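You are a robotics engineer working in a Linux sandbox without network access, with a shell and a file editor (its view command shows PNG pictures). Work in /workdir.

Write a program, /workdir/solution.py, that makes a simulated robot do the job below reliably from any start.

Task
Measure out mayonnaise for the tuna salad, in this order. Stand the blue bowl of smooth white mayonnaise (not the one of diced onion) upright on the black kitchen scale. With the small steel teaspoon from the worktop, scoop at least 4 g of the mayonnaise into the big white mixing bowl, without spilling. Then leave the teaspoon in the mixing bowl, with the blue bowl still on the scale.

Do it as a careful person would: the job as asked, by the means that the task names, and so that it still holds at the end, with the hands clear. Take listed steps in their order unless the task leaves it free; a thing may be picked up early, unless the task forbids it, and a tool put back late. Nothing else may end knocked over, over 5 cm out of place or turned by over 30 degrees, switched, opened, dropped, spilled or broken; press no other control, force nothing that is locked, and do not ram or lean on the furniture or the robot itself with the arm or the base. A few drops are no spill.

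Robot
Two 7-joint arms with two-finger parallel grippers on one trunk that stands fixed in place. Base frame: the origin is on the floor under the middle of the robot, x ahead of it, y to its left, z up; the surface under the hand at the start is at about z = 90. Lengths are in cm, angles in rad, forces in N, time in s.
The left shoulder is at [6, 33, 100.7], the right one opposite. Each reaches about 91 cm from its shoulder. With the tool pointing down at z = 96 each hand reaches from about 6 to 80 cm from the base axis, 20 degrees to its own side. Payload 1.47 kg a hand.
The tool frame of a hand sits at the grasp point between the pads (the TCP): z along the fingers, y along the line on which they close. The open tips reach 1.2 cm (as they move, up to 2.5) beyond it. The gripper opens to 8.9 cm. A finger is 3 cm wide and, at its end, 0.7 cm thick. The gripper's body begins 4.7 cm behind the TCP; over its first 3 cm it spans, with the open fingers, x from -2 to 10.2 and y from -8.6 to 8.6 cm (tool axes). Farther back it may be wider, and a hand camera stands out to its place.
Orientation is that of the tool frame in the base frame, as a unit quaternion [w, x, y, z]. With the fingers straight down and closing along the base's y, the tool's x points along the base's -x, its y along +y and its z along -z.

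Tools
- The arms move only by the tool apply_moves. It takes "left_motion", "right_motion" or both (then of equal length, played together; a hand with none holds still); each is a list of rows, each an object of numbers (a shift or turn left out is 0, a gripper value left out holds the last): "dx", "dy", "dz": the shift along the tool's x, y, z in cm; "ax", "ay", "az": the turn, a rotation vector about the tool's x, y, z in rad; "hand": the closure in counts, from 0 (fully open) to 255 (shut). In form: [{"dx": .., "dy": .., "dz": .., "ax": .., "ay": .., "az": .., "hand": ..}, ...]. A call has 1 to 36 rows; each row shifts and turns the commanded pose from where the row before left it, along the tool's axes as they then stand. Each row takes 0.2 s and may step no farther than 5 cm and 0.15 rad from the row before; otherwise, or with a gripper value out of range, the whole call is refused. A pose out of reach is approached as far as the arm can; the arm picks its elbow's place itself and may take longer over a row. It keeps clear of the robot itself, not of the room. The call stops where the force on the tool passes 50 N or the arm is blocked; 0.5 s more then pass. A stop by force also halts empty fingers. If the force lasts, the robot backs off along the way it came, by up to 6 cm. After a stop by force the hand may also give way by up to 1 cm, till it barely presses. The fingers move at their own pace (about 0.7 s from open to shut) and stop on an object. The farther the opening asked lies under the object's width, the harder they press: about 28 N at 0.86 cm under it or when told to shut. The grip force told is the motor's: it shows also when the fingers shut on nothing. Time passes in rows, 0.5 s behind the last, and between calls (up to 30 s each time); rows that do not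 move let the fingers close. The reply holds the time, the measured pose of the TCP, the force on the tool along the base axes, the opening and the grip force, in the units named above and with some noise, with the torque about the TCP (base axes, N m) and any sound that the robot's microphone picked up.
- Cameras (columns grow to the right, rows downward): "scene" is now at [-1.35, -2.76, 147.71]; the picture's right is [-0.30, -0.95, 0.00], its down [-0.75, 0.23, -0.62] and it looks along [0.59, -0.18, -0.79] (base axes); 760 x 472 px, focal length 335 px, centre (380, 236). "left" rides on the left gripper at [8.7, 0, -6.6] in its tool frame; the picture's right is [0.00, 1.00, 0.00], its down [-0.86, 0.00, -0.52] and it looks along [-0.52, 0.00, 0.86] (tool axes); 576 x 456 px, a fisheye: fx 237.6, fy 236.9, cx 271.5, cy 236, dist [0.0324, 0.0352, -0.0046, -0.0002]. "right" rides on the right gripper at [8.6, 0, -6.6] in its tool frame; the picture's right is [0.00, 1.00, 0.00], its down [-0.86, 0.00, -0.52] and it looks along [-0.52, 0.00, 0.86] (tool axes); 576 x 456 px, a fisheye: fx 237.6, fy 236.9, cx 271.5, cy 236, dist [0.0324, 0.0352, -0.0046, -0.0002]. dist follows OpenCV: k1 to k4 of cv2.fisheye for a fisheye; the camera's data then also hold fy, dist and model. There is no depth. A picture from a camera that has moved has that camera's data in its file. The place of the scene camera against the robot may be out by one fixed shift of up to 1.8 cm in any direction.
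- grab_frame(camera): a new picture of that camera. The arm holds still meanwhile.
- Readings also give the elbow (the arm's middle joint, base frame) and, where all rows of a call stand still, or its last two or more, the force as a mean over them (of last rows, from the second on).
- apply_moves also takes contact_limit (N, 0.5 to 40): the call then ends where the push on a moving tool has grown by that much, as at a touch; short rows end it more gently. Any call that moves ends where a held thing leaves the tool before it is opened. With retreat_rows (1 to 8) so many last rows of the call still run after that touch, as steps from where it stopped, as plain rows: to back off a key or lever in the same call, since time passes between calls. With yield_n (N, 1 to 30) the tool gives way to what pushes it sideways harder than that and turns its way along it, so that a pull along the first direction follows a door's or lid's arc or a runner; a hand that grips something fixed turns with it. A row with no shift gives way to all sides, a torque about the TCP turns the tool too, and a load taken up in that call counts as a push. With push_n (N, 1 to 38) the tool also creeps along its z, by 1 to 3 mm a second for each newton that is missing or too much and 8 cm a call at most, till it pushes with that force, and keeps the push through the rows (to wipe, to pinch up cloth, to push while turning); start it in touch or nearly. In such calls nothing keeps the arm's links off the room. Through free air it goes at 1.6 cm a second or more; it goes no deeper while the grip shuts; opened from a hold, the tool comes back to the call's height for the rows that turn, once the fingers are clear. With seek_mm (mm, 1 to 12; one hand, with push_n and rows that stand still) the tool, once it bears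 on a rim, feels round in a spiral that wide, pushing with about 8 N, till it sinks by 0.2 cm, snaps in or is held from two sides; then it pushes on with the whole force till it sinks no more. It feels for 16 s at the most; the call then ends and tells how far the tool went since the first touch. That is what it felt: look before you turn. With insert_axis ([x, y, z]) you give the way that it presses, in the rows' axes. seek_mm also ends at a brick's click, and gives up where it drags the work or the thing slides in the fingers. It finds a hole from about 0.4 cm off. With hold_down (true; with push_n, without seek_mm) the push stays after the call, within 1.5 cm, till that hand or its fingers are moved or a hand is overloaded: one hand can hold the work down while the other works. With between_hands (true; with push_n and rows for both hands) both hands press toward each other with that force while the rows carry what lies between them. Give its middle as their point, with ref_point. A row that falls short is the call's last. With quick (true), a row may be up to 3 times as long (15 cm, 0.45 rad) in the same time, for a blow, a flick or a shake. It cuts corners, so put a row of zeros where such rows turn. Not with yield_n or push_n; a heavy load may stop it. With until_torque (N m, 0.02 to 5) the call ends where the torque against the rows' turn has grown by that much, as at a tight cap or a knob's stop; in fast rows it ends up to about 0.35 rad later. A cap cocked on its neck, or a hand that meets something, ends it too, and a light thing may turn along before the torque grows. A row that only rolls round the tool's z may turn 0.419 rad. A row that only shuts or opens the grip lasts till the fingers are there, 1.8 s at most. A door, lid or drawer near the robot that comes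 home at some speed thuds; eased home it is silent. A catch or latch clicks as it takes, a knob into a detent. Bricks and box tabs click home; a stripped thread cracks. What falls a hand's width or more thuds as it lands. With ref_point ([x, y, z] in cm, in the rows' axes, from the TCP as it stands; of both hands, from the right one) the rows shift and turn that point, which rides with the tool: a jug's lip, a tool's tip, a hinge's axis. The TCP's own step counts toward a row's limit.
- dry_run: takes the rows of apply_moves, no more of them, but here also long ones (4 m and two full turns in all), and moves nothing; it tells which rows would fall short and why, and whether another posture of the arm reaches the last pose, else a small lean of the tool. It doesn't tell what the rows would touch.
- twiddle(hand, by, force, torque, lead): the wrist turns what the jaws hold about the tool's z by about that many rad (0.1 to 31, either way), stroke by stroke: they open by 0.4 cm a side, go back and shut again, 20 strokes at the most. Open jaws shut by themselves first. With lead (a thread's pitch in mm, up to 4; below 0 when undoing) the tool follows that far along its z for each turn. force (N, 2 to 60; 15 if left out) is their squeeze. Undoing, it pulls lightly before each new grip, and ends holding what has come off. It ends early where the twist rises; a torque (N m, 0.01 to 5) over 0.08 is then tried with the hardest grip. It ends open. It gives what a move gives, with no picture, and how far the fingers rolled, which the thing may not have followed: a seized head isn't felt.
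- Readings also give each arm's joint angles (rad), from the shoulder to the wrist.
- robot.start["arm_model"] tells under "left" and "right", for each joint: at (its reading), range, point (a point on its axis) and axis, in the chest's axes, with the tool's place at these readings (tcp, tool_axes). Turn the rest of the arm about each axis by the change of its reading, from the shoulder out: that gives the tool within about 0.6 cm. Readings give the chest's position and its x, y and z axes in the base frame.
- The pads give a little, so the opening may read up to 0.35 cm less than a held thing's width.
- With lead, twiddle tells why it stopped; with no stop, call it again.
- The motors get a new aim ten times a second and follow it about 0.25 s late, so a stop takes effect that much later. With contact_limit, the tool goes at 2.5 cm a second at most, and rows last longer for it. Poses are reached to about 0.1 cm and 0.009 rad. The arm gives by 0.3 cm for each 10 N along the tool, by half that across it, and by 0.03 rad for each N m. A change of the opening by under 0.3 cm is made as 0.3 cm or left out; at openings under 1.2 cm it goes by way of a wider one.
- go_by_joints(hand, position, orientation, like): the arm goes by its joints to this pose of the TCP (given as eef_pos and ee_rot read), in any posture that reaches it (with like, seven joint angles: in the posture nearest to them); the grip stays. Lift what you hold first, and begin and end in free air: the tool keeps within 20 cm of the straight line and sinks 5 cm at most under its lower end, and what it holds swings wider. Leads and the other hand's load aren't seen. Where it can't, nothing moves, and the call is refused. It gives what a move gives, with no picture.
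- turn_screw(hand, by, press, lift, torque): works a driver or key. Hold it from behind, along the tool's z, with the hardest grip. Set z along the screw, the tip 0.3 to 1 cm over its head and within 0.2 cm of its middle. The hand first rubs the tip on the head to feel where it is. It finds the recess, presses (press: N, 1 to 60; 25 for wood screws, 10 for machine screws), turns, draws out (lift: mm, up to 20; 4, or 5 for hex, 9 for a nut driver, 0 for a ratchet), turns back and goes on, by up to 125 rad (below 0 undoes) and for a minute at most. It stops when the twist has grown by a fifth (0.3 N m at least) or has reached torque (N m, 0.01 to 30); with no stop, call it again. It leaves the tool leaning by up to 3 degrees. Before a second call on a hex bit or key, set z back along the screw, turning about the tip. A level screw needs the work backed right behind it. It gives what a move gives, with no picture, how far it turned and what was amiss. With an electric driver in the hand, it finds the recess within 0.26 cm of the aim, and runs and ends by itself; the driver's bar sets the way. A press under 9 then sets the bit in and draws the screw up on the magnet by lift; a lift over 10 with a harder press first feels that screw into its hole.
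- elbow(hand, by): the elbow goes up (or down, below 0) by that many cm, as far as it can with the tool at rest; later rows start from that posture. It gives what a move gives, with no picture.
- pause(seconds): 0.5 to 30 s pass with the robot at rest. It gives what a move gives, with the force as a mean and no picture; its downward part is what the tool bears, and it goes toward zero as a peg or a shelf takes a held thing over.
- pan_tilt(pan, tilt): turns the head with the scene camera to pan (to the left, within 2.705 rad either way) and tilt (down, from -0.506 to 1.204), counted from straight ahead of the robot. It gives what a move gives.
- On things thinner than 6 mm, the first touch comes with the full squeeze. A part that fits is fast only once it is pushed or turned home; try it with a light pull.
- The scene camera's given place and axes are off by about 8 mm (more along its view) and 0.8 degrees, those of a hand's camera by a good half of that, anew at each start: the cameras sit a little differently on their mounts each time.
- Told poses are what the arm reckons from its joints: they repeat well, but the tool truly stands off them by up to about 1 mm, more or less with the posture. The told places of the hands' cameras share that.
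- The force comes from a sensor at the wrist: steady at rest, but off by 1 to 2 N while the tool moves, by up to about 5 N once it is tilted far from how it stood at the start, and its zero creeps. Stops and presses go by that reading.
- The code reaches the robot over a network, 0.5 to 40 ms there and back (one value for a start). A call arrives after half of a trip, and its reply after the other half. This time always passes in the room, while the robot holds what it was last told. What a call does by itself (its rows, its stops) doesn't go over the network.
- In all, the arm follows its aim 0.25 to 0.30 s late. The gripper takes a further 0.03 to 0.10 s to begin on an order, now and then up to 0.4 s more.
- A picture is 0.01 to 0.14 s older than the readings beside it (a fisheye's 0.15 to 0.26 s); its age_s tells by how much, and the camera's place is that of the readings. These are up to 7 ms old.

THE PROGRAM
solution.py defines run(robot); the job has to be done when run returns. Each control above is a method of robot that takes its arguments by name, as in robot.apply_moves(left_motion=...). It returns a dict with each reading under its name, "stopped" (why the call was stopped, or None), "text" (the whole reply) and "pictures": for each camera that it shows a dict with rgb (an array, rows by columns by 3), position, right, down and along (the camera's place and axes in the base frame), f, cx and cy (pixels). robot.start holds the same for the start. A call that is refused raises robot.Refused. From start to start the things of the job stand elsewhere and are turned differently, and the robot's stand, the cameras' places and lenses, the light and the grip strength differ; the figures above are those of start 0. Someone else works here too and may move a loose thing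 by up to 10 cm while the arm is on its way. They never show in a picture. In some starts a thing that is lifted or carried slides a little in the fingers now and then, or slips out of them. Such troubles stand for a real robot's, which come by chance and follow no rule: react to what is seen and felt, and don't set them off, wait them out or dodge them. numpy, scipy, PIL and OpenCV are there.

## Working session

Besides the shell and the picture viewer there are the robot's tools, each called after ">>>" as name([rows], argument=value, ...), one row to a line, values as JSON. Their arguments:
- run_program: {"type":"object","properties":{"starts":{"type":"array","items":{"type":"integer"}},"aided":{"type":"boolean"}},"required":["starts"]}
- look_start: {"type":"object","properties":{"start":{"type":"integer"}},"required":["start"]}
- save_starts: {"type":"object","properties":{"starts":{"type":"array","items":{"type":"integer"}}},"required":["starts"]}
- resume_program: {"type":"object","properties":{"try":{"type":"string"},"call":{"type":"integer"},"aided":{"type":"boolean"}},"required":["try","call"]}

Start 0 reads:
time_s: 0.0
left_eef_pos: [30.79, 8.96, 124.88]
left_ee_rot: [-0.001, -0.001, 1.0, 0.001]
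left_force: [0.0, 0.0, 0.0]
left_torque: [0.0, 0.0, 0.0]
left_gripper_width: 8.88
left_grip_force: 0.0
left_joint angles: [0.733, -0.258, 0.028, 1.475, 0.007, 1.929, -2.377]
left_elbow: [4.11, 34.49, 130.4]
right_eef_pos: [28.02, -15.52, 130.7]
right_ee_rot: [-0.001, 0.0, 1.0, -0.001]
right_force: [0.0, 0.0, 0.0]
right_torque: [0.0, 0.0, 0.0]
right_gripper_width: 8.88
right_grip_force: 0.0
right_joint angles: [0.843, -0.311, -0.108, 1.302, -0.038, 2.152, -2.423]
right_elbow: [3.79, -36.4, 130.2]
chest position: [-0.01, -0.01, 100.71]
chest axes: [[1.0, -0.0002, 0.0], [0.0002, 1.0, 0.0], [0.0, 0.0, 1.0]]
head pan, tilt: [-0.302, 0.906]
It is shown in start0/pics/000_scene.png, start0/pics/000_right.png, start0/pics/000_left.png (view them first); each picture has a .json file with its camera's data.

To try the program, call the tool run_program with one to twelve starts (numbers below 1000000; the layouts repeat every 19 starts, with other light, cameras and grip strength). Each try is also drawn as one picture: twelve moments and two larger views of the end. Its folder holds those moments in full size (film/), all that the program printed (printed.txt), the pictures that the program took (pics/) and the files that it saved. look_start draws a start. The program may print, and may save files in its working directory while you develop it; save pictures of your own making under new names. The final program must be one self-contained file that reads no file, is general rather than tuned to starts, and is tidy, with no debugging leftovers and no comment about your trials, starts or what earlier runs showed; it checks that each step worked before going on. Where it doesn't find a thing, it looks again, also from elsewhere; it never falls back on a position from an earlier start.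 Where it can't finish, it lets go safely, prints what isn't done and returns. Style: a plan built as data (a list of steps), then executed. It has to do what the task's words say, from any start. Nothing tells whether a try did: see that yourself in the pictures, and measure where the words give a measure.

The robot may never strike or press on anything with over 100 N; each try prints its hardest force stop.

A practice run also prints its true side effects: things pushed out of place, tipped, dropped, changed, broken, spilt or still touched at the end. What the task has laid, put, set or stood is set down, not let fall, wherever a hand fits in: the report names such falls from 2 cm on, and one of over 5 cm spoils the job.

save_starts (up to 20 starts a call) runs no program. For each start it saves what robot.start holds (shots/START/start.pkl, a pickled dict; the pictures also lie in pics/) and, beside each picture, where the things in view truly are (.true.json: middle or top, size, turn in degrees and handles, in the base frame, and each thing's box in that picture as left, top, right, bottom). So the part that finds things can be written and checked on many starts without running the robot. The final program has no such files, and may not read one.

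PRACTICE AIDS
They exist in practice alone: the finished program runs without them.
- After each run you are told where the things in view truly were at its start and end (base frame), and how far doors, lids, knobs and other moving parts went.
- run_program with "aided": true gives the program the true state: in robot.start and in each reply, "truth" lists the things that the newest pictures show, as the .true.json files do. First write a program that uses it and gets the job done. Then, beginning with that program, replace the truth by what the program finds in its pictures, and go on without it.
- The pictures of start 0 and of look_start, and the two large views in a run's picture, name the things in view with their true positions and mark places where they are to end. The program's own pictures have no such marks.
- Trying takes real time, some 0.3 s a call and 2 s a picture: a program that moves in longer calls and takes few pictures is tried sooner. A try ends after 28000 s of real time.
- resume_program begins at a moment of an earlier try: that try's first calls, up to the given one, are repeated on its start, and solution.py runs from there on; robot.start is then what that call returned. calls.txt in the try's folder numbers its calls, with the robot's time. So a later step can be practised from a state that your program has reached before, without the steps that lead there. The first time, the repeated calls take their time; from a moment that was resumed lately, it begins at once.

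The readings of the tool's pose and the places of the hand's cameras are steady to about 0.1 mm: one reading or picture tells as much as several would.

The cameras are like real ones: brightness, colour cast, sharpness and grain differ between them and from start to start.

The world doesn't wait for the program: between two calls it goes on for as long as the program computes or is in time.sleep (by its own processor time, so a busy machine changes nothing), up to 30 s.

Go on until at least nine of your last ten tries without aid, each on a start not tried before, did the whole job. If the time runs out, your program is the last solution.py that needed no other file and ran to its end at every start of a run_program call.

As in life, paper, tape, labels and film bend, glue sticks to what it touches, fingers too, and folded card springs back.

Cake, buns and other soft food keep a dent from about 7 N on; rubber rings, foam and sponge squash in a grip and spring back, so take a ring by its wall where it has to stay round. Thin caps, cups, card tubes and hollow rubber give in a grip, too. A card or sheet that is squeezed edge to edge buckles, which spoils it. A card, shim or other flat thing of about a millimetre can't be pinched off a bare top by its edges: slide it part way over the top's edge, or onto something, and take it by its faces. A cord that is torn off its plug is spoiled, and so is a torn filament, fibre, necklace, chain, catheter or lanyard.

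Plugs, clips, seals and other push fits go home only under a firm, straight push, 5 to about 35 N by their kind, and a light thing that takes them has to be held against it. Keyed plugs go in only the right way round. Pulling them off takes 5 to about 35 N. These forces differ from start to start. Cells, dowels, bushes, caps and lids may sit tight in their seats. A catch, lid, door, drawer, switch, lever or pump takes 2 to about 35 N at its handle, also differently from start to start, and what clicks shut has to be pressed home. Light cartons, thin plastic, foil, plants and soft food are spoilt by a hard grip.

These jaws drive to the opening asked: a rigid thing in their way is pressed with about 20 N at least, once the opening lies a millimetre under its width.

```bash
cd /workdir; ls -laR . | head -50; cat start0/pics/*.json; nproc; free -g; python3 -c "import cv2, scipy, numpy; print(cv2.__version__, scipy.__version__, numpy.__version__)"
```

```text
.:
total 16
drwxr-xr-x  4 agent agent 4096 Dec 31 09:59 .
drwxr-xr-x 22 root  root  4096 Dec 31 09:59 ..
drwxr-xr-x  2 agent agent 4096 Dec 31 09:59 pics
drwxr-xr-x  3 agent agent 4096 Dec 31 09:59 start0

./pics:
total 8
drwxr-xr-x 2 agent agent 4096 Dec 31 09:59 .
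drwxr-xr-x 4 agent agent 4096 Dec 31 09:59 ..

./start0:
total 12
drwxr-xr-x 3 agent agent 4096 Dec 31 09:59 .
drwxr-xr-x 4 agent agent 4096 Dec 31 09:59 ..
drwxr-xr-x 2 agent agent 4096 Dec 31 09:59 pics

./start0/pics:
total 1236
drwxr-xr-x 2 agent agent   4096 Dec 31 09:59 .
drwxr-xr-x 3 agent agent   4096 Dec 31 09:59 ..
-rw-r--r-- 1 agent agent    269 Jan  1  1970 000_left.json
-rw-r--r-- 1 agent agent 368435 Jan  1  1970 000_left.png
-rw-r--r-- 1 agent agent    271 Jan  1  1970 000_right.json
-rw-r--r-- 1 agent agent 353810 Jan  1  1970 000_right.png
-rw-r--r-- 1 agent agent    197 Jan  1  1970 000_scene.json
-rw-r--r-- 1 agent agent 518617 Jan  1  1970 000_scene.png
{"position": [22.06, 9.01, 131.38], "right": [0.0003, 1.0, 0.0028], "down": [0.8573, -0.0017, 0.5149], "along": [0.5149, 0.0022, -0.8573], "f": 237.6, "cx": 271.5, "cy": 236.0, "fy": 236.9, "dist": [0.0324, 0.0352, -0.0046, -0.0002], "model": "fisheye", "age_s": 0.198}{"position": [19.3, -15.59, 137.28], "right": [0.0018, 1.0, -0.0008], "down": [0.8577, -0.0011, 0.5141], "along": [0.5141, -0.0016, -0.8577], "f": 237.6, "cx": 271.5, "cy": 236.0, "fy": 236.9, "dist": [0.0324, 0.0352, -0.0046, -0.0002], "model": "fisheye", "age_s": 0.18}{"position": [-1.35, -2.76, 147.71], "right": [-0.2981, -0.9545, 0.0], "down": [-0.7515, 0.2347, -0.6166], "along": [0.5886, -0.1838, -0.7873], "f": 335.1, "cx": 380.0, "cy": 236.0, "age_s": 0.039}2
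               total        used        free      shared  buff/cache   available
Mem:               3           0           3           0           0           3
Swap:              0           0           0
4.12.0 1.16.1 2.3.5
```

View /workdir/start0/pics/000_scene.png

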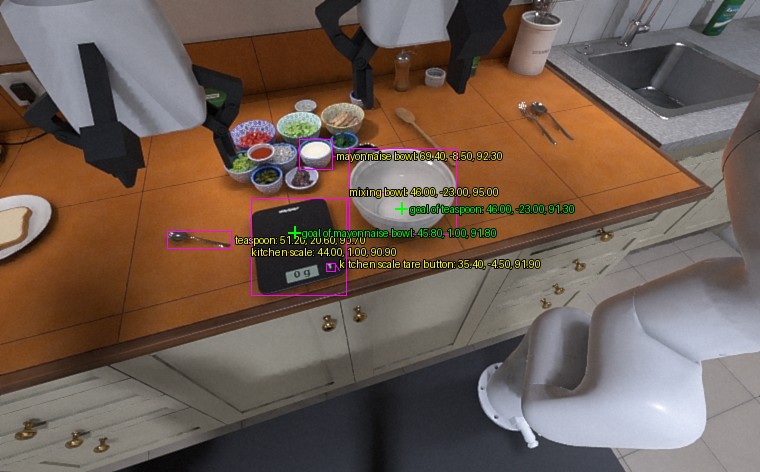

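View /workdir/start0/pics/000_right.png

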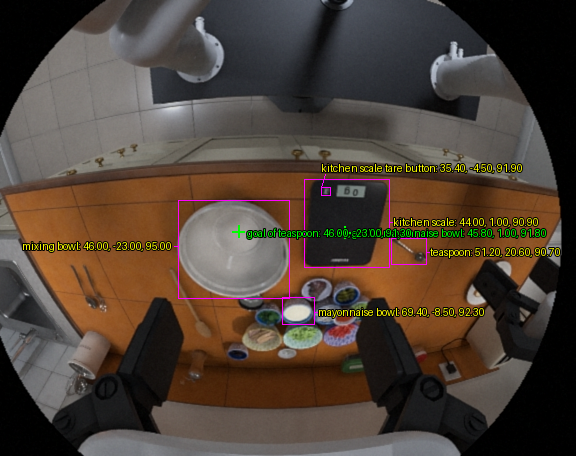

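View /workdir/start0/pics/000_left.png

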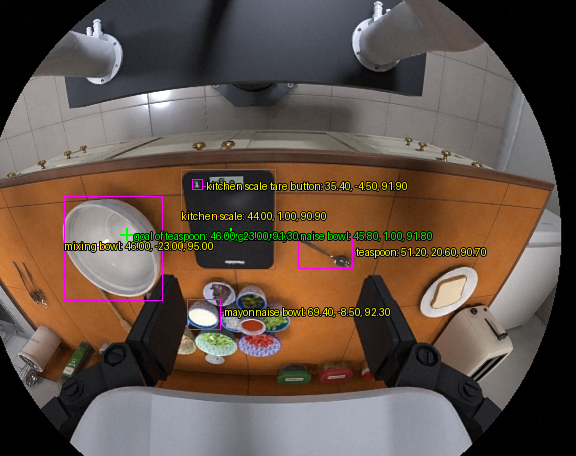

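>>> save_starts(starts=[0,1,2,3,4,5,6,7,8,9,10,11,12,13,14,15,16,17,18])

```text
shots/0: start.pkl, pics/000_scene.true.json, pics/000_right.true.json, pics/000_left.true.json
shots/1: start.pkl, pics/000_scene.true.json, pics/000_right.true.json, pics/000_left.true.json
start 2: the simulator could not run this start; take another
shots/3: start.pkl, pics/000_scene.true.json, pics/000_right.true.json, pics/000_left.true.json
shots/4: start.pkl, pics/000_scene.true.json, pics/000_right.true.json, pics/000_left.true.json
shots/5: start.pkl, pics/000_scene.true.json, pics/000_right.true.json, pics/000_left.true.json
shots/6: start.pkl, pics/000_scene.true.json, pics/000_right.true.json, pics/000_left.true.json
shots/7: start.pkl, pics/000_scene.true.json, pics/000_right.true.json, pics/000_left.true.json
shots/8: start.pkl, pics/000_scene.true.json, pics/000_right.true.json, pics/000_left.true.json
shots/9: start.pkl, pics/000_scene.true.json, pics/000_right.true.json, pics/000_left.true.json
shots/10: start.pkl, pics/000_scene.true.json, pics/000_right.true.json, pics/000_left.true.json
shots/11: start.pkl, pics/000_scene.true.json, pics/000_right.true.json, pics/000_left.true.json
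shots/12: start.pkl, pics/000_scene.true.json, pics/000_right.true.json, pics/000_left.true.json
shots/13: start.pkl, pics/000_scene.true.json, pics/000_right.true.json, pics/000_left.true.json
shots/14: start.pkl, pics/000_scene.true.json, pics/000_right.true.json, pics/000_left.true.json
shots/15: start.pkl, pics/000_scene.true.json, pics/000_right.true.json, pics/000_left.true.json
shots/16: start.pkl, pics/000_scene.true.json, pics/000_right.true.json, pics/000_left.true.json
shots/17: start.pkl, pics/000_scene.true.json, pics/000_right.true.json, pics/000_left.true.json
shots/18: start.pkl, pics/000_scene.true.json, pics/000_right.true.json, pics/000_left.true.json
```

```bash
cd /workdir; ls -R shots/0; cat shots/0/pics/000_scene.true.json; python3 -c "
import pickle
s=pickle.load(open('shots/0/start.pkl','rb'))
for k,v in s.items():
    if k=='pictures':
        for c,p in v.items(): print(c,{a:(b.shape if hasattr(b,'shape') and a=='rgb' else b) for a,b in p.items()})
    else: print(k,v)
"
```

```text
shots/0:
pics
start.pkl

shots/0/pics:
000_left.json
000_left.png
000_left.true.json
000_right.json
000_right.png
000_right.true.json
000_scene.json
000_scene.png
000_scene.true.json
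{"time_s": 0.0, "things": [{"name": "mayonnaise bowl", "centre": [69.4, -8.5, 92.3], "size": [8.3, 8.3, 4.7], "yaw": -90.0, "tilt": 0, "foot_top_z": [90.0, 94.7], "box": [299, 139, 332, 169]}, {"name": "kitchen scale pan", "top": [45.8, 1.0, 91.8], "size": [14.6, 14.0], "yaw": -90.0}, {"name": "teaspoon", "centre": [51.2, 20.6, 90.7], "size": [14.0, 2.9, 1.4], "yaw": 62.0, "tilt": 0, "foot_top_z": [90.0, 91.4], "handles": [[50.3, 18.9, 90.7]], "box": [167, 231, 231, 248]}, {"name": "mixing bowl", "centre": [46.0, -23.0, 95.0], "size": [22.0, 21.7, 10.0], "yaw": -90.0, "tilt": 0, "foot_top_z": [90.0, 100.0], "box": [349, 148, 456, 234]}, {"name": "kitchen scale tare button", "centre": [35.4, -4.5, 91.9], "handles": [[35.4, -4.5, 92.1]], "moves": "slides", "axis": [0.0, 0.0, -1.0], "now": -0.0, "shut_open": [0.0, 0.2], "box": [326, 263, 335, 271]}, {"name": "kitchen scale", "centre": [44.0, 1.0, 90.9], "size": [17.0, 22.0, 1.8], "yaw": -90.0, "tilt": 0, "foot_top_z": [90.0, 91.8], "box": [251, 198, 346, 295]}]}stopped None
text time_s: 0.0
left_eef_pos: [30.79, 8.96, 124.88]
left_ee_rot: [-0.001, -0.001, 1.0, 0.001]
left_force: [0.0, 0.0, 0.0]
left_torque: [0.0, 0.0, 0.0]
left_gripper_width: 8.88
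left_grip_force: 0.0
left_joint angles: [0.733, -0.258, 0.028, 1.475, 0.007, 1.929, -2.377]
left_elbow: [4.11, 34.49, 130.4]
right_eef_pos: [28.02, -15.52, 130.7]
right_ee_rot: [-0.001, 0.0, 1.0, -0.001]
right_force: [0.0, 0.0, 0.0]
right_torque: [0.0, 0.0, 0.0]
right_gripper_width: 8.88
right_grip_force: 0.0
right_joint angles: [0.843, -0.311, -0.108, 1.302, -0.038, 2.152, -2.423]
right_elbow: [3.79, -36.4, 130.2]
chest position: [-0.01, -0.01, 100.71]
chest axes: [[1.0, -0.0002, 0.0], [0.0002, 1.0, 0.0], [0.0, 0.0, 1.0]]
head pan, tilt: [-0.302, 0.906]
time_s 0.0
left_eef_pos [30.79, 8.96, 124.88]
left_ee_rot [-0.001, -0.001, 1.0, 0.001]
left_force [0.0, 0.0, 0.0]
left_torque [0.0, 0.0, 0.0]
left_gripper_width 8.88
left_grip_force 0.0
left_joint angles [0.733, -0.258, 0.028, 1.475, 0.007, 1.929, -2.377]
left_elbow [4.11, 34.49, 130.4]
right_eef_pos [28.02, -15.52, 130.7]
right_ee_rot [-0.001, 0.0, 1.0, -0.001]
right_force [0.0, 0.0, 0.0]
right_torque [0.0, 0.0, 0.0]
right_gripper_width 8.88
right_grip_force 0.0
right_joint angles [0.843, -0.311, -0.108, 1.302, -0.038, 2.152, -2.423]
right_elbow [3.79, -36.4, 130.2]
chest position [-0.01, -0.01, 100.71]
chest axes [[1.0, -0.0002, 0.0], [0.0002, 1.0, 0.0], [0.0, 0.0, 1.0]]
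head pan, tilt [-0.302, 0.906]
scene {'position': array([ -1.35,  -2.76, 147.71]), 'right': array([-0.2981, -0.9545,  0.    ]), 'down': array([-0.7515,  0.2347, -0.6166]), 'along': array([ 0.5886, -0.1838, -0.7873]), 'f': 335.1, 'cx': 380.0, 'cy': 236.0, 'age_s': 0.039, 'rgb': (472, 760, 3)}
right {'position': array([ 19.3 , -15.59, 137.28]), 'right': array([ 1.8e-03,  1.0e+00, -8.0e-04]), 'down': array([ 0.8577, -0.0011,  0.5141]), 'along': array([ 0.5141, -0.0016, -0.8577]), 'f': 237.6, 'cx': 271.5, 'cy': 236.0, 'fy': 236.9, 'dist': array([ 0.0324,  0.0352, -0.0046, -0.0002]), 'model': 'fisheye', 'age_s': 0.18, 'rgb': (456, 576, 3)}
left {'position': array([ 22.06,   9.01, 131.38]), 'right': array([3.0e-04, 1.0e+00, 2.8e-03]), 'down': array([ 0.8573, -0.0017,  0.5149]), 'along': array([ 0.5149,  0.0022, -0.8573]), 'f': 237.6, 'cx': 271.5, 'cy': 236.0, 'fy': 236.9, 'dist': array([ 0.0324,  0.0352, -0.0046, -0.0002]), 'model': 'fisheye', 'age_s': 0.198, 'rgb': (456, 576, 3)}
arm_model {'left': {'at': [0.73304, -0.25883, 0.0281, 1.47411, 0.00681, 1.92911, -2.37749], 'range': [[-3.05433, 3.05433], [-2.02458, 2.05949], [-3.05433, 3.05433], [-0.05236, 3.15905], [-3.05433, 3.05433], [-1.65806, 3.10669], [-3.05433, 3.05433]], 'point': [[6.0, 33.0, 0.0], [6.0, 33.0, 0.0], [0.43, 38.02, 28.32], [4.1, 34.52, 29.67], [25.31, 14.15, 48.85], [25.31, 14.15, 48.85], [30.8, 8.92, 39.13]], 'axis': [[0.0, 0.0, -1.0], [0.6692, 0.7431, 0.0], [0.1902, -0.1713, -0.9667], [0.6891, 0.7247, 0.0072], [-0.6776, 0.6478, -0.3481], [0.6908, 0.7231, 0.0009], [0.0014, -0.0026, 1.0]], 'slides': [False, False, False, False, False, False, False], 'tcp': [30.77, 8.96, 24.15], 'tool_axes': [[-1.0, -0.0014, 0.0014], [-0.0014, 1.0, 0.0026], [-0.0014, 0.0026, -1.0]]}, 'right': {'at': [0.84352, -0.31119, -0.10821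, 1.30167, -0.03857, 2.15147, -2.42182], 'range': [[-3.05433, 3.05433], [-2.02458, 2.05949], [-3.05433, 3.05433], [-0.05236, 3.15905], [-3.05433, 3.05433], [-1.65806, 3.10669], [-3.05433, 3.05433]], 'point': [[6.0, -33.0, 0.0], [6.0, -33.0, 0.0], [0.03, -39.7, 27.89], [3.76, -36.37, 29.49], [22.36, -20.5, 54.7], [22.36, -20.5, 54.7], [28.05, -15.5, 44.98]], 'axis': [[0.0, 0.0, 1.0], [-0.747, 0.6649, 0.0], [-0.2036, -0.2287, 0.952], [-0.6743, 0.7378, 0.0331], [0.6302, 0.5514, 0.5466], [-0.6589, 0.7522, 0.0007], [-0.0023, -0.001, -1.0]], 'slides': [False, False, False, False, False, False, False], 'tcp': [28.02, -15.52, 30.0], 'tool_axes': [[-1.0, 0.0005, 0.0023], [0.0005, 1.0, -0.001], [-0.0023, -0.001, -1.0]]}}
```

```bash
cd /workdir; python3 -c "
import pickle,json,glob,os
for i in range(19):
    if not os.path.exists(f'shots/{i}'): continue
    s=pickle.load(open(f'shots/{i}/start.pkl','rb'))
    print(i, s['left_eef_pos'], s['right_eef_pos'], s['pictures']['scene']['position'], s.get('head pan, tilt'), s.get('chest position'))
    seen={}
    for c in ['scene','left','right']:
        t=json.load(open(f'shots/{i}/pics/000_{c}.true.json'))
        for o in (t if isinstance(t,list) else t['things']):
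            seen[o['name']]=o
    for n,o in seen.items():
        print('   ',{k:v for k,v in o.items() if k!='box'})
"
```

```text
0 [30.79, 8.96, 124.88] [28.02, -15.52, 130.7] [ -1.35  -2.76 147.71] [-0.302, 0.906] [-0.01, -0.01, 100.71]
    {'name': 'mayonnaise bowl', 'centre': [69.4, -8.5, 92.3], 'size': [8.3, 8.3, 4.7], 'yaw': -90.0, 'tilt': 0, 'foot_top_z': [90.0, 94.7]}
    {'name': 'kitchen scale pan', 'top': [45.8, 1.0, 91.8], 'size': [14.6, 14.0], 'yaw': -90.0}
    {'name': 'teaspoon', 'centre': [51.2, 20.6, 90.7], 'size': [14.0, 2.9, 1.4], 'yaw': 62.0, 'tilt': 0, 'foot_top_z': [90.0, 91.4], 'handles': [[50.3, 18.9, 90.7]]}
    {'name': 'mixing bowl', 'centre': [46.0, -23.0, 95.0], 'size': [22.0, 21.7, 10.0], 'yaw': -90.0, 'tilt': 0, 'foot_top_z': [90.0, 100.0]}
    {'name': 'kitchen scale tare button', 'centre': [35.4, -4.5, 91.9], 'handles': [[35.4, -4.5, 92.1]], 'moves': 'slides', 'axis': [0.0, 0.0, -1.0], 'now': -0.0, 'shut_open': [0.0, 0.2]}
    {'name': 'kitchen scale', 'centre': [44.0, 1.0, 90.9], 'size': [17.0, 22.0, 1.8], 'yaw': -90.0, 'tilt': 0, 'foot_top_z': [90.0, 91.8]}
1 [30.1, 10.94, 128.14] [28.77, -14.19, 128.7] [ -0.97   1.17 147.74] [0.126, 0.902] [0.0, -0.0, 100.7]
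    {'name': 'mayonnaise bowl', 'centre': [69.4, 1.5, 92.3], 'size': [8.3, 8.3, 4.7], 'yaw': -90.0, 'tilt': 0, 'foot_top_z': [90.0, 94.7]}
    {'name': 'kitchen scale pan', 'top': [45.8, 11.0, 91.8], 'size': [14.6, 14.0], 'yaw': -90.0}
    {'name': 'teaspoon', 'centre': [39.2, 29.9, 90.7], 'size': [14.0, 2.9, 1.4], 'yaw': -65.0, 'tilt': 0, 'foot_top_z': [90.0, 91.4], 'handles': [[38.4, 31.6, 90.7]]}
    {'name': 'mixing bowl', 'centre': [39.0, -15.5, 95.0], 'size': [22.0, 21.7, 10.0], 'yaw': 92.0, 'tilt': 0, 'foot_top_z': [90.0, 100.0]}
    {'name': 'kitchen scale tare button', 'centre': [35.4, 5.5, 91.9], 'handles': [[35.4, 5.5, 92.1]], 'moves': 'slides', 'axis': [0.0, 0.0, -1.0], 'now': -0.0, 'shut_open': [0.0, 0.2]}
    {'name': 'kitchen scale', 'centre': [44.0, 11.0, 90.9], 'size': [17.0, 22.0, 1.8], 'yaw': -90.0, 'tilt': 0, 'foot_top_z': [90.0, 91.8]}
3 [30.78, 8.82, 129.16] [36.81, -13.36, 119.11] [ -0.24   0.56 148.63] [0.056, 0.812] [-0.01, 0.0, 100.69]
    {'name': 'mayonnaise bowl', 'centre': [74.4, -3.5, 92.3], 'size': [8.3, 8.3, 4.7], 'yaw': -90.0, 'tilt': 0, 'foot_top_z': [90.0, 94.7]}
    {'name': 'kitchen scale pan', 'top': [50.8, 6.0, 91.8], 'size': [14.6, 14.0], 'yaw': -90.0}
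    {'name': 'teaspoon', 'centre': [53.0, 23.7, 90.7], 'size': [14.0, 2.9, 1.4], 'yaw': 49.0, 'tilt': 0, 'foot_top_z': [90.0, 91.4], 'handles': [[51.7, 22.2, 90.7]]}
    {'name': 'mixing bowl', 'centre': [51.0, -18.0, 95.0], 'size': [22.0, 21.7, 10.0], 'yaw': -90.0, 'tilt': 0, 'foot_top_z': [90.0, 100.0]}
    {'name': 'kitchen scale tare button', 'centre': [40.4, 0.5, 91.9], 'handles': [[40.4, 0.5, 92.1]], 'moves': 'slides', 'axis': [0.0, 0.0, -1.0], 'now': -0.0, 'shut_open': [0.0, 0.2]}
    {'name': 'kitchen scale', 'centre': [49.0, 6.0, 90.9], 'size': [17.0, 22.0, 1.8], 'yaw': -90.0, 'tilt': 0, 'foot_top_z': [90.0, 91.8]}
    {'name': 'anchovy fillet', 'centre': [68.3, 1.8, 91.3], 'size': [1.9, 6.8, 1.8], 'yaw': -88.0, 'tilt': 1, 'foot_top_z': [90.4, 92.3]}
    {'name': 'steel cup', 'centre': [70.9, -15.9, 91.6], 'size': [7.0, 7.0, 3.2], 'yaw': -90.0, 'tilt': 0, 'foot_top_z': [90.0, 93.2]}
    {'name': 'anchovy dish', 'centre': [67.9, 1.5, 91.1], 'size': [8.1, 8.1, 2.2], 'yaw': -90.0, 'tilt': 0, 'foot_top_z': [90.0, 92.1]}
4 [30.5, 9.75, 125.7] [32.71, -21.55, 122.88] [  0.17  -2.82 149.93] [-0.265, 0.688] [0.0, -0.01, 100.72]
    {'name': 'mayonnaise bowl', 'centre': [74.4, -3.5, 92.3], 'size': [8.3, 8.3, 4.7], 'yaw': -90.0, 'tilt': 0, 'foot_top_z': [90.0, 94.7]}
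    {'name': 'kitchen scale pan', 'top': [50.8, 6.0, 91.8], 'size': [14.6, 14.0], 'yaw': -90.0}
    {'name': 'teaspoon', 'centre': [55.4, 23.8, 90.7], 'size': [14.0, 2.9, 1.4], 'yaw': -138.0, 'tilt': 0, 'foot_top_z': [90.0, 91.4], 'handles': [[56.8, 25.1, 90.7]]}
    {'name': 'mixing bowl', 'centre': [45.1, -25.9, 95.0], 'size': [22.0, 21.7, 10.0], 'yaw': -1.0, 'tilt': 0, 'foot_top_z': [90.0, 100.0]}
    {'name': 'kitchen scale tare button', 'centre': [40.4, 0.5, 91.9], 'handles': [[40.4, 0.5, 92.1]], 'moves': 'slides', 'axis': [0.0, 0.0, -1.0], 'now': -0.0, 'shut_open': [0.0, 0.2]}
    {'name': 'kitchen scale', 'centre': [49.0, 6.0, 90.9], 'size': [17.0, 22.0, 1.8], 'yaw': -90.0, 'tilt': 0, 'foot_top_z': [90.0, 91.8]}
5 [38.2, 8.6, 122.94] [35.18, -17.22, 122.46] [ -0.9   -3.34 148.5 ] [-0.346, 0.824] [-0.02, -0.0, 100.72]
    {'name': 'mayonnaise bowl', 'centre': [74.4, -3.5, 92.3], 'size': [8.3, 8.3, 4.7], 'yaw': -90.0, 'tilt': 0, 'foot_top_z': [90.0, 94.7]}
    {'name': 'kitchen scale pan', 'top': [50.8, 6.0, 91.8], 'size': [14.6, 14.0], 'yaw': -90.0}
    {'name': 'teaspoon', 'centre': [56.7, 23.7, 90.7], 'size': [14.0, 2.9, 1.4], 'yaw': 171.0, 'tilt': 0, 'foot_top_z': [90.0, 91.4], 'handles': [[58.6, 23.4, 90.7]]}
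    {'name': 'mixing bowl', 'centre': [45.3, -28.4, 95.0], 'size': [22.0, 21.7, 10.0], 'yaw': -162.0, 'tilt': 0, 'foot_top_z': [90.0, 100.0]}
    {'name': 'kitchen scale tare button', 'centre': [40.4, 0.5, 91.9], 'handles': [[40.4, 0.5, 92.1]], 'moves': 'slides', 'axis': [0.0, 0.0, -1.0], 'now': -0.0, 'shut_open': [0.0, 0.2]}
    {'name': 'kitchen scale', 'centre': [49.0, 6.0, 90.9], 'size': [17.0, 22.0, 1.8], 'yaw': -90.0, 'tilt': 0, 'foot_top_z': [90.0, 91.8]}
    {'name': 'anchovy fillet', 'centre': [68.4, 0.6, 91.4], 'size': [2.0, 6.4, 1.8], 'yaw': -90.0, 'tilt': 1, 'foot_top_z': [90.4, 92.3]}
    {'name': 'gherkin bowl', 'centre': [68.5, 9.3, 92.0], 'size': [7.1, 7.1, 4.1], 'yaw': -90.0, 'tilt': 0, 'foot_top_z': [90.0, 94.1]}
    {'name': 'anchovy dish', 'centre': [67.9, 1.5, 91.1], 'size': [8.1, 8.1, 2.2], 'yaw': -90.0, 'tilt': 0, 'foot_top_z': [90.0, 92.1]}
6 [37.59, 10.92, 123.03] [34.24, -18.85, 126.97] [ -1.86  -1.53 146.86] [-0.182, 1.002] [0.01, -0.0, 100.69]
    {'name': 'mayonnaise bowl', 'centre': [64.4, -3.5, 92.3], 'size': [8.3, 8.3, 4.7], 'yaw': -90.0, 'tilt': 0, 'foot_top_z': [90.0, 94.7]}
    {'name': 'kitchen scale pan', 'top': [40.8, 6.0, 91.8], 'size': [14.6, 14.0], 'yaw': -90.0}
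    {'name': 'teaspoon', 'centre': [31.9, 27.3, 90.7], 'size': [14.0, 2.9, 1.4], 'yaw': -138.0, 'tilt': 0, 'foot_top_z': [90.0, 91.4], 'handles': [[33.3, 28.6, 90.7]]}
    {'name': 'mixing bowl', 'centre': [43.5, -16.3, 95.0], 'size': [22.0, 21.7, 10.0], 'yaw': 174.0, 'tilt': 0, 'foot_top_z': [90.0, 100.0]}
    {'name': 'kitchen scale', 'centre': [39.0, 6.0, 90.9], 'size': [17.0, 22.0, 1.8], 'yaw': -90.0, 'tilt': 0, 'foot_top_z': [90.0, 91.8]}
    {'name': 'kitchen scale tare button', 'centre': [30.4, 0.5, 91.9], 'handles': [[30.4, 0.5, 92.1]], 'moves': 'slides', 'axis': [0.0, 0.0, -1.0], 'now': -0.0, 'shut_open': [0.0, 0.2]}
    {'name': 'gherkin piece', 'centre': [59.5, 8.1, 92.6], 'size': [2.7, 1.1, 1.0], 'yaw': -119.0, 'tilt': 23, 'foot_top_z': [91.6, 93.7]}
    {'name': 'gherkin bowl', 'centre': [58.5, 9.3, 92.0], 'size': [7.1, 7.1, 4.1], 'yaw': -90.0, 'tilt': 0, 'foot_top_z': [90.0, 94.1]}
    {'name': 'chilli sauce dish', 'centre': [64.2, 9.4, 95.7], 'size': [6.5, 6.5, 2.1], 'yaw': -90.0, 'tilt': 0, 'foot_top_z': [94.7, 96.8]}
    {'name': 'anchovy fillet', 'centre': [58.3, 1.8, 91.3], 'size': [1.9, 6.8, 1.8], 'yaw': -88.0, 'tilt': 1, 'foot_top_z': [90.4, 92.3]}
    {'name': 'anchovy dish', 'centre': [57.9, 1.5, 91.1], 'size': [8.1, 8.1, 2.2], 'yaw': -90.0, 'tilt': 0, 'foot_top_z': [90.0, 92.1]}
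7 [29.83, 11.62, 126.9] [30.01, -11.28, 128.02] [ -1.    -0.6  147.65] [-0.065, 0.913] [0.0, 0.0, 100.69]
    {'name': 'mayonnaise bowl', 'centre': [64.4, 1.5, 92.3], 'size': [8.3, 8.3, 4.7], 'yaw': -90.0, 'tilt': 0, 'foot_top_z': [90.0, 94.7]}
    {'name': 'kitchen scale pan', 'top': [40.8, 11.0, 91.8], 'size': [14.6, 14.0], 'yaw': -90.0}
    {'name': 'teaspoon', 'centre': [40.3, 32.1, 90.7], 'size': [14.0, 2.9, 1.4], 'yaw': -89.0, 'tilt': 0, 'foot_top_z': [90.0, 91.4], 'handles': [[40.3, 34.0, 90.7]]}
    {'name': 'mixing bowl', 'centre': [41.0, -13.0, 95.0], 'size': [22.0, 21.7, 10.0], 'yaw': -90.0, 'tilt': 0, 'foot_top_z': [90.0, 100.0]}
    {'name': 'kitchen scale tare button', 'centre': [30.4, 5.5, 91.9], 'handles': [[30.4, 5.5, 92.1]], 'moves': 'slides', 'axis': [0.0, 0.0, -1.0], 'now': -0.0, 'shut_open': [0.0, 0.2]}
    {'name': 'kitchen scale', 'centre': [39.0, 11.0, 90.9], 'size': [17.0, 22.0, 1.8], 'yaw': -90.0, 'tilt': 0, 'foot_top_z': [90.0, 91.8]}
    {'name': 'gherkin piece', 'centre': [57.9, 14.1, 92.9], 'size': [2.4, 1.2, 1.1], 'yaw': -108.0, 'tilt': 29, 'foot_top_z': [91.9, 94.0]}
8 [35.38, 16.71, 125.12] [37.08, -12.63, 119.1] [ -0.92   1.49 147.87] [0.159, 0.89] [-0.0, 0.0, 100.71]
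    {'name': 'mayonnaise bowl', 'centre': [69.4, 1.5, 92.3], 'size': [8.3, 8.3, 4.7], 'yaw': -90.0, 'tilt': 0, 'foot_top_z': [90.0, 94.7]}
    {'name': 'kitchen scale pan', 'top': [45.8, 11.0, 91.8], 'size': [14.6, 14.0], 'yaw': -90.0}
    {'name': 'teaspoon', 'centre': [41.8, 28.8, 90.7], 'size': [14.0, 2.9, 1.4], 'yaw': 115.0, 'tilt': 0, 'foot_top_z': [90.0, 91.4], 'handles': [[42.6, 27.0, 90.7]]}
    {'name': 'mixing bowl', 'centre': [46.0, -13.0, 95.0], 'size': [22.0, 21.7, 10.0], 'yaw': -90.0, 'tilt': 0, 'foot_top_z': [90.0, 100.0]}
    {'name': 'kitchen scale tare button', 'centre': [35.4, 5.5, 91.9], 'handles': [[35.4, 5.5, 92.1]], 'moves': 'slides', 'axis': [0.0, 0.0, -1.0], 'now': -0.0, 'shut_open': [0.0, 0.2]}
    {'name': 'kitchen scale', 'centre': [44.0, 11.0, 90.9], 'size': [17.0, 22.0, 1.8], 'yaw': -90.0, 'tilt': 0, 'foot_top_z': [90.0, 91.8]}
    {'name': 'steel cup', 'centre': [65.9, -10.9, 91.6], 'size': [7.0, 7.0, 3.2], 'yaw': -90.0, 'tilt': 0, 'foot_top_z': [90.0, 93.2]}
    {'name': 'anchovy fillet', 'centre': [63.3, 6.8, 91.3], 'size': [1.9, 6.8, 1.8], 'yaw': -88.0, 'tilt': 1, 'foot_top_z': [90.4, 92.3]}
    {'name': 'gherkin piece', 'centre': [64.7, 16.2, 93.0], 'size': [1.6, 1.4, 1.3], 'yaw': 23.0, 'tilt': 40, 'foot_top_z': [92.0, 94.1]}
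    {'name': 'anchovy dish', 'centre': [62.9, 6.5, 91.1], 'size': [8.1, 8.1, 2.2], 'yaw': -90.0, 'tilt': 0, 'foot_top_z': [90.0, 92.1]}
9 [36.85, 13.21, 121.76] [29.99, -11.32, 127.5] [ -0.63   1.52 148.24] [0.157, 0.852] [-0.0, 0.01, 100.69]
    {'name': 'mayonnaise bowl', 'centre': [69.4, -3.5, 92.3], 'size': [8.3, 8.3, 4.7], 'yaw': -90.0, 'tilt': 0, 'foot_top_z': [90.0, 94.7]}
    {'name': 'kitchen scale pan', 'top': [45.8, 6.0, 91.8], 'size': [14.6, 14.0], 'yaw': -90.0}
    {'name': 'teaspoon', 'centre': [42.0, 29.4, 90.7], 'size': [14.0, 2.9, 1.4], 'yaw': -148.0, 'tilt': 0, 'foot_top_z': [90.0, 91.4], 'handles': [[43.6, 30.4, 90.7]]}
    {'name': 'mixing bowl', 'centre': [48.0, -17.0, 95.0], 'size': [22.0, 21.7, 10.0], 'yaw': 179.0, 'tilt': 0, 'foot_top_z': [90.0, 100.0]}
    {'name': 'kitchen scale', 'centre': [44.0, 6.0, 90.9], 'size': [17.0, 22.0, 1.8], 'yaw': -90.0, 'tilt': 0, 'foot_top_z': [90.0, 91.8]}
    {'name': 'kitchen scale tare button', 'centre': [35.4, 0.5, 91.9], 'handles': [[35.4, 0.5, 92.1]], 'moves': 'slides', 'axis': [0.0, 0.0, -1.0], 'now': -0.0, 'shut_open': [0.0, 0.2]}
    {'name': 'gherkin piece', 'centre': [62.9, 9.1, 92.9], 'size': [2.4, 1.2, 1.1], 'yaw': -108.0, 'tilt': 29, 'foot_top_z': [91.9, 94.0]}
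    {'name': 'gherkin bowl', 'centre': [63.5, 9.3, 92.0], 'size': [7.1, 7.1, 4.1], 'yaw': -90.0, 'tilt': 0, 'foot_top_z': [90.0, 94.1]}
    {'name': 'anchovy fillet', 'centre': [63.4, 0.6, 91.4], 'size': [2.0, 6.4, 1.8], 'yaw': -90.0, 'tilt': 1, 'foot_top_z': [90.4, 92.3]}
    {'name': 'chilli sauce dish', 'centre': [69.2, 9.4, 95.7], 'size': [6.5, 6.5, 2.1], 'yaw': -90.0, 'tilt': 0, 'foot_top_z': [94.7, 96.8]}
    {'name': 'anchovy dish', 'centre': [62.9, 1.5, 91.1], 'size': [8.1, 8.1, 2.2], 'yaw': -90.0, 'tilt': 0, 'foot_top_z': [90.0, 92.1]}
10 [38.18, 8.83, 119.16] [31.84, -22.92, 128.26] [ -0.59   0.69 148.15] [0.072, 0.859] [-0.0, 0.0, 100.69]
    {'name': 'mayonnaise bowl', 'centre': [69.4, -8.5, 92.3], 'size': [8.3, 8.3, 4.7], 'yaw': -90.0, 'tilt': 0, 'foot_top_z': [90.0, 94.7]}
    {'name': 'kitchen scale pan', 'top': [45.8, 1.0, 91.8], 'size': [14.6, 14.0], 'yaw': -90.0}
    {'name': 'teaspoon', 'centre': [45.0, 19.8, 90.7], 'size': [14.0, 2.9, 1.4], 'yaw': -91.0, 'tilt': 0, 'foot_top_z': [90.0, 91.4], 'handles': [[45.0, 21.7, 90.7]]}
    {'name': 'mixing bowl', 'centre': [46.0, -23.0, 95.0], 'size': [22.0, 21.7, 10.0], 'yaw': -90.0, 'tilt': 0, 'foot_top_z': [90.0, 100.0]}
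    {'name': 'kitchen scale', 'centre': [44.0, 1.0, 90.9], 'size': [17.0, 22.0, 1.8], 'yaw': -90.0, 'tilt': 0, 'foot_top_z': [90.0, 91.8]}
    {'name': 'kitchen scale tare button', 'centre': [35.4, -4.5, 91.9], 'handles': [[35.4, -4.5, 92.1]], 'moves': 'slides', 'axis': [0.0, 0.0, -1.0], 'now': -0.0, 'shut_open': [0.0, 0.2]}
    {'name': 'gherkin piece', 'centre': [64.5, 3.1, 92.6], 'size': [2.7, 1.1, 1.0], 'yaw': -119.0, 'tilt': 23, 'foot_top_z': [91.6, 93.7]}
    {'name': 'gherkin bowl', 'centre': [63.5, 4.3, 92.0], 'size': [7.1, 7.1, 4.1], 'yaw': -90.0, 'tilt': 0, 'foot_top_z': [90.0, 94.1]}
    {'name': 'anchovy fillet', 'centre': [62.9, -4.1, 91.2], 'size': [2.7, 5.4, 0.8], 'yaw': -93.0, 'tilt': 4, 'foot_top_z': [90.7, 91.7]}
    {'name': 'chilli sauce dish', 'centre': [69.2, 4.4, 95.7], 'size': [6.5, 6.5, 2.1], 'yaw': -90.0, 'tilt': 0, 'foot_top_z': [94.7, 96.8]}
    {'name': 'anchovy dish', 'centre': [62.9, -3.5, 91.1], 'size': [8.1, 8.1, 2.2], 'yaw': -90.0, 'tilt': 0, 'foot_top_z': [90.0, 92.1]}
11 [37.88, 9.95, 119.08] [35.68, -16.15, 119.08] [ -1.15  -2.3  147.79] [-0.248, 0.897] [-0.01, 0.0, 100.7]
    {'name': 'mayonnaise bowl', 'centre': [69.4, -3.5, 92.3], 'size': [8.3, 8.3, 4.7], 'yaw': -90.0, 'tilt': 0, 'foot_top_z': [90.0, 94.7]}
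    {'name': 'kitchen scale pan', 'top': [45.8, 6.0, 91.8], 'size': [14.6, 14.0], 'yaw': -90.0}
    {'name': 'teaspoon', 'centre': [40.2, 22.0, 90.7], 'size': [14.0, 2.9, 1.4], 'yaw': -7.0, 'tilt': 0, 'foot_top_z': [90.0, 91.4], 'handles': [[38.3, 22.2, 90.7]]}
    {'name': 'mixing bowl', 'centre': [46.0, -18.0, 95.0], 'size': [22.0, 21.7, 10.0], 'yaw': -90.0, 'tilt': 0, 'foot_top_z': [90.0, 100.0]}
    {'name': 'kitchen scale', 'centre': [44.0, 6.0, 90.9], 'size': [17.0, 22.0, 1.8], 'yaw': -90.0, 'tilt': 0, 'foot_top_z': [90.0, 91.8]}
    {'name': 'kitchen scale tare button', 'centre': [35.4, 0.5, 91.9], 'handles': [[35.4, 0.5, 92.1]], 'moves': 'slides', 'axis': [0.0, 0.0, -1.0], 'now': -0.0, 'shut_open': [0.0, 0.2]}
    {'name': 'gherkin piece', 'centre': [64.5, 8.1, 92.6], 'size': [2.7, 1.1, 1.0], 'yaw': -119.0, 'tilt': 23, 'foot_top_z': [91.6, 93.7]}
    {'name': 'gherkin bowl', 'centre': [63.5, 9.3, 92.0], 'size': [7.1, 7.1, 4.1], 'yaw': -90.0, 'tilt': 0, 'foot_top_z': [90.0, 94.1]}
    {'name': 'anchovy fillet', 'centre': [63.3, 1.8, 91.3], 'size': [1.9, 6.8, 1.8], 'yaw': -88.0, 'tilt': 1, 'foot_top_z': [90.4, 92.3]}
    {'name': 'anchovy dish', 'centre': [62.9, 1.5, 91.1], 'size': [8.1, 8.1, 2.2], 'yaw': -90.0, 'tilt': 0, 'foot_top_z': [90.0, 92.1]}
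    {'name': 'chilli sauce dish', 'centre': [69.2, 9.4, 95.7], 'size': [6.5, 6.5, 2.1], 'yaw': -90.0, 'tilt': 0, 'foot_top_z': [94.7, 96.8]}
12 [36.95, 13.01, 124.43] [34.07, -19.23, 122.12] [-1.0000e-02 -2.7500e+00  1.4957e+02] [-0.264, 0.719] [0.0, -0.0, 100.7]
    {'name': 'mayonnaise bowl', 'centre': [74.4, -3.5, 92.3], 'size': [8.3, 8.3, 4.7], 'yaw': -90.0, 'tilt': 0, 'foot_top_z': [90.0, 94.7]}
    {'name': 'kitchen scale pan', 'top': [50.8, 6.0, 91.8], 'size': [14.6, 14.0], 'yaw': -90.0}
    {'name': 'teaspoon', 'centre': [49.8, 19.8, 90.7], 'size': [14.0, 2.9, 1.4], 'yaw': -19.0, 'tilt': 0, 'foot_top_z': [90.0, 91.4], 'handles': [[48.0, 20.4, 90.7]]}
    {'name': 'mixing bowl', 'centre': [45.0, -16.8, 95.0], 'size': [22.0, 21.7, 10.0], 'yaw': -5.0, 'tilt': 0, 'foot_top_z': [90.0, 100.0]}
    {'name': 'kitchen scale tare button', 'centre': [40.4, 0.5, 91.9], 'handles': [[40.4, 0.5, 92.1]], 'moves': 'slides', 'axis': [0.0, 0.0, -1.0], 'now': -0.0, 'shut_open': [0.0, 0.2]}
    {'name': 'kitchen scale', 'centre': [49.0, 6.0, 90.9], 'size': [17.0, 22.0, 1.8], 'yaw': -90.0, 'tilt': 0, 'foot_top_z': [90.0, 91.8]}
13 [38.03, 9.63, 119.08] [26.61, -17.82, 130.65] [ -1.55  -2.25 147.34] [-0.255, 0.948] [-0.01, 0.0, 100.69]
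    {'name': 'mayonnaise bowl', 'centre': [69.4, -3.5, 92.3], 'size': [8.3, 8.3, 4.7], 'yaw': -90.0, 'tilt': 0, 'foot_top_z': [90.0, 94.7]}
    {'name': 'kitchen scale pan', 'top': [45.8, 6.0, 91.8], 'size': [14.6, 14.0], 'yaw': -90.0}
    {'name': 'teaspoon', 'centre': [49.9, 25.2, 90.7], 'size': [14.0, 2.9, 1.4], 'yaw': -115.0, 'tilt': 0, 'foot_top_z': [90.0, 91.4], 'handles': [[50.7, 27.0, 90.7]]}
    {'name': 'mixing bowl', 'centre': [43.3, -29.5, 95.0], 'size': [22.0, 21.7, 10.0], 'yaw': -179.0, 'tilt': 0, 'foot_top_z': [90.0, 100.0]}
    {'name': 'kitchen scale tare button', 'centre': [35.4, 0.5, 91.9], 'handles': [[35.4, 0.5, 92.1]], 'moves': 'slides', 'axis': [0.0, 0.0, -1.0], 'now': -0.0, 'shut_open': [0.0, 0.2]}
    {'name': 'kitchen scale', 'centre': [44.0, 6.0, 90.9], 'size': [17.0, 22.0, 1.8], 'yaw': -90.0, 'tilt': 0, 'foot_top_z': [90.0, 91.8]}
    {'name': 'gherkin piece', 'centre': [65.4, 8.1, 93.2], 'size': [1.9, 1.3, 1.2], 'yaw': -114.0, 'tilt': 29, 'foot_top_z': [92.1, 94.2]}
    {'name': 'gherkin bowl', 'centre': [63.5, 9.3, 92.0], 'size': [7.1, 7.1, 4.1], 'yaw': -90.0, 'tilt': 0, 'foot_top_z': [90.0, 94.1]}
    {'name': 'anchovy fillet', 'centre': [62.9, 0.9, 91.2], 'size': [2.7, 5.4, 0.8], 'yaw': -93.0, 'tilt': 4, 'foot_top_z': [90.7, 91.7]}
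    {'name': 'anchovy dish', 'centre': [62.9, 1.5, 91.1], 'size': [8.1, 8.1, 2.2], 'yaw': -90.0, 'tilt': 0, 'foot_top_z': [90.0, 92.1]}
14 [38.21, 8.62, 119.1] [34.37, -18.78, 124.88] [  0.16  -2.3  149.67] [-0.218, 0.71] [0.01, -0.01, 100.69]
    {'name': 'mayonnaise bowl', 'centre': [74.4, -3.5, 92.3], 'size': [8.3, 8.3, 4.7], 'yaw': -90.0, 'tilt': 0, 'foot_top_z': [90.0, 94.7]}
    {'name': 'kitchen scale pan', 'top': [50.8, 6.0, 91.8], 'size': [14.6, 14.0], 'yaw': -90.0}
    {'name': 'teaspoon', 'centre': [47.7, 21.5, 90.7], 'size': [14.0, 2.9, 1.4], 'yaw': -37.0, 'tilt': 0, 'foot_top_z': [90.0, 91.4], 'handles': [[46.2, 22.7, 90.7]]}
    {'name': 'mixing bowl', 'centre': [45.5, -26.4, 95.0], 'size': [22.0, 21.7, 10.0], 'yaw': 105.0, 'tilt': 0, 'foot_top_z': [90.0, 100.0]}
    {'name': 'kitchen scale tare button', 'centre': [40.4, 0.5, 91.9], 'handles': [[40.4, 0.5, 92.1]], 'moves': 'slides', 'axis': [0.0, 0.0, -1.0], 'now': -0.0, 'shut_open': [0.0, 0.2]}
    {'name': 'kitchen scale', 'centre': [49.0, 6.0, 90.9], 'size': [17.0, 22.0, 1.8], 'yaw': -90.0, 'tilt': 0, 'foot_top_z': [90.0, 91.8]}
    {'name': 'gherkin piece', 'centre': [69.5, 8.1, 92.6], 'size': [2.7, 1.1, 1.0], 'yaw': -119.0, 'tilt': 23, 'foot_top_z': [91.6, 93.7]}
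    {'name': 'anchovy fillet', 'centre': [68.4, 0.6, 91.4], 'size': [2.0, 6.4, 1.8], 'yaw': -90.0, 'tilt': 1, 'foot_top_z': [90.4, 92.3]}
    {'name': 'gherkin bowl', 'centre': [68.5, 9.3, 92.0], 'size': [7.1, 7.1, 4.1], 'yaw': -90.0, 'tilt': 0, 'foot_top_z': [90.0, 94.1]}
    {'name': 'anchovy dish', 'centre': [67.9, 1.5, 91.1], 'size': [8.1, 8.1, 2.2], 'yaw': -90.0, 'tilt': 0, 'foot_top_z': [90.0, 92.1]}
15 [29.05, 13.54, 128.19] [36.18, -14.94, 119.05] [  0.28  -0.83 149.49] [-0.079, 0.728] [0.0, 0.01, 100.7]
    {'name': 'mayonnaise bowl', 'centre': [64.4, 1.5, 92.3], 'size': [8.3, 8.3, 4.7], 'yaw': -90.0, 'tilt': 0, 'foot_top_z': [90.0, 94.7]}
    {'name': 'kitchen scale pan', 'top': [40.8, 11.0, 91.8], 'size': [14.6, 14.0], 'yaw': -90.0}
    {'name': 'teaspoon', 'centre': [32.5, 33.2, 90.7], 'size': [14.0, 2.9, 1.4], 'yaw': 3.0, 'tilt': 0, 'foot_top_z': [90.0, 91.4], 'handles': [[30.6, 33.1, 90.7]]}
    {'name': 'mixing bowl', 'centre': [41.0, -13.0, 95.0], 'size': [22.0, 21.7, 10.0], 'yaw': -90.0, 'tilt': 0, 'foot_top_z': [90.0, 100.0]}
    {'name': 'kitchen scale tare button', 'centre': [30.4, 5.5, 91.9], 'handles': [[30.4, 5.5, 92.1]], 'moves': 'slides', 'axis': [0.0, 0.0, -1.0], 'now': -0.0, 'shut_open': [0.0, 0.2]}
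    {'name': 'steel cup', 'centre': [60.9, -10.9, 91.6], 'size': [7.0, 7.0, 3.2], 'yaw': -90.0, 'tilt': 0, 'foot_top_z': [90.0, 93.2]}
    {'name': 'kitchen scale', 'centre': [39.0, 11.0, 90.9], 'size': [17.0, 22.0, 1.8], 'yaw': -90.0, 'tilt': 0, 'foot_top_z': [90.0, 91.8]}
    {'name': 'anchovy fillet', 'centre': [58.4, 7.8, 91.1], 'size': [3.1, 6.1, 1.4], 'yaw': -90.0, 'tilt': 2, 'foot_top_z': [90.4, 91.8]}
    {'name': 'mint bowl', 'centre': [66.3, -6.3, 92.0], 'size': [7.2, 7.2, 4.1], 'yaw': -90.0, 'tilt': 0, 'foot_top_z': [90.0, 94.1]}
    {'name': 'anchovy dish', 'centre': [57.9, 6.5, 91.1], 'size': [8.1, 8.1, 2.2], 'yaw': -90.0, 'tilt': 0, 'foot_top_z': [90.0, 92.1]}
16 [30.01, 11.11, 126.53] [31.72, -22.85, 122.26] [  0.2   -1.7  149.53] [-0.162, 0.724] [-0.02, -0.0, 100.7]
    {'name': 'mayonnaise bowl', 'centre': [74.4, -8.5, 92.3], 'size': [8.3, 8.3, 4.7], 'yaw': -90.0, 'tilt': 0, 'foot_top_z': [90.0, 94.7]}
    {'name': 'kitchen scale pan', 'top': [50.8, 1.0, 91.8], 'size': [14.6, 14.0], 'yaw': -90.0}
    {'name': 'teaspoon', 'centre': [41.2, 21.1, 90.7], 'size': [14.0, 2.9, 1.4], 'yaw': 72.0, 'tilt': 0, 'foot_top_z': [90.0, 91.4], 'handles': [[40.6, 19.3, 90.7]]}
    {'name': 'mixing bowl', 'centre': [45.9, -25.5, 95.0], 'size': [22.0, 21.7, 10.0], 'yaw': -98.0, 'tilt': 0, 'foot_top_z': [90.0, 100.0]}
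    {'name': 'kitchen scale tare button', 'centre': [40.4, -4.5, 91.9], 'handles': [[40.4, -4.5, 92.1]], 'moves': 'slides', 'axis': [0.0, 0.0, -1.0], 'now': -0.0, 'shut_open': [0.0, 0.2]}
    {'name': 'kitchen scale', 'centre': [49.0, 1.0, 90.9], 'size': [17.0, 22.0, 1.8], 'yaw': -90.0, 'tilt': 0, 'foot_top_z': [90.0, 91.8]}
17 [31.16, 7.4, 123.76] [31.13, -23.81, 122.99] [ -0.4   -2.78 148.97] [-0.276, 0.778] [-0.01, -0.01, 100.7]
    {'name': 'mayonnaise bowl', 'centre': [79.4, -13.5, 92.3], 'size': [8.3, 8.3, 4.7], 'yaw': -90.0, 'tilt': 0, 'foot_top_z': [90.0, 94.7]}
    {'name': 'kitchen scale pan', 'top': [55.8, -4.0, 91.8], 'size': [14.6, 14.0], 'yaw': -90.0}
    {'name': 'teaspoon', 'centre': [52.1, 20.7, 90.7], 'size': [14.0, 2.9, 1.4], 'yaw': -66.0, 'tilt': 0, 'foot_top_z': [90.0, 91.4], 'handles': [[51.3, 22.5, 90.7]]}
    {'name': 'mixing bowl', 'centre': [49.1, -35.4, 95.0], 'size': [22.0, 21.7, 10.0], 'yaw': -95.0, 'tilt': 0, 'foot_top_z': [90.0, 100.0]}
    {'name': 'kitchen scale tare button', 'centre': [45.4, -9.5, 91.9], 'handles': [[45.4, -9.5, 92.1]], 'moves': 'slides', 'axis': [0.0, 0.0, -1.0], 'now': -0.0, 'shut_open': [0.0, 0.2]}
    {'name': 'kitchen scale', 'centre': [54.0, -4.0, 90.9], 'size': [17.0, 22.0, 1.8], 'yaw': -90.0, 'tilt': 0, 'foot_top_z': [90.0, 91.8]}
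18 [29.46, 12.56, 130.59] [29.46, -12.58, 128.89] [ -0.93   0.74 147.73] [0.079, 0.904] [-0.01, -0.02, 100.7]
    {'name': 'mayonnaise bowl', 'centre': [69.4, -3.5, 92.3], 'size': [8.3, 8.3, 4.7], 'yaw': -90.0, 'tilt': 0, 'foot_top_z': [90.0, 94.7]}
    {'name': 'kitchen scale pan', 'top': [45.8, 6.0, 91.8], 'size': [14.6, 14.0], 'yaw': -90.0}
    {'name': 'teaspoon', 'centre': [36.8, 25.0, 90.7], 'size': [14.0, 2.9, 1.4], 'yaw': -138.0, 'tilt': 0, 'foot_top_z': [90.0, 91.4], 'handles': [[38.2, 26.3, 90.7]]}
    {'name': 'mixing bowl', 'centre': [46.0, -18.0, 95.0], 'size': [22.0, 21.7, 10.0], 'yaw': -90.0, 'tilt': 0, 'foot_top_z': [90.0, 100.0]}
    {'name': 'kitchen scale tare button', 'centre': [35.4, 0.5, 91.9], 'handles': [[35.4, 0.5, 92.1]], 'moves': 'slides', 'axis': [0.0, 0.0, -1.0], 'now': -0.0, 'shut_open': [0.0, 0.2]}
    {'name': 'kitchen scale', 'centre': [44.0, 6.0, 90.9], 'size': [17.0, 22.0, 1.8], 'yaw': -90.0, 'tilt': 0, 'foot_top_z': [90.0, 91.8]}
```

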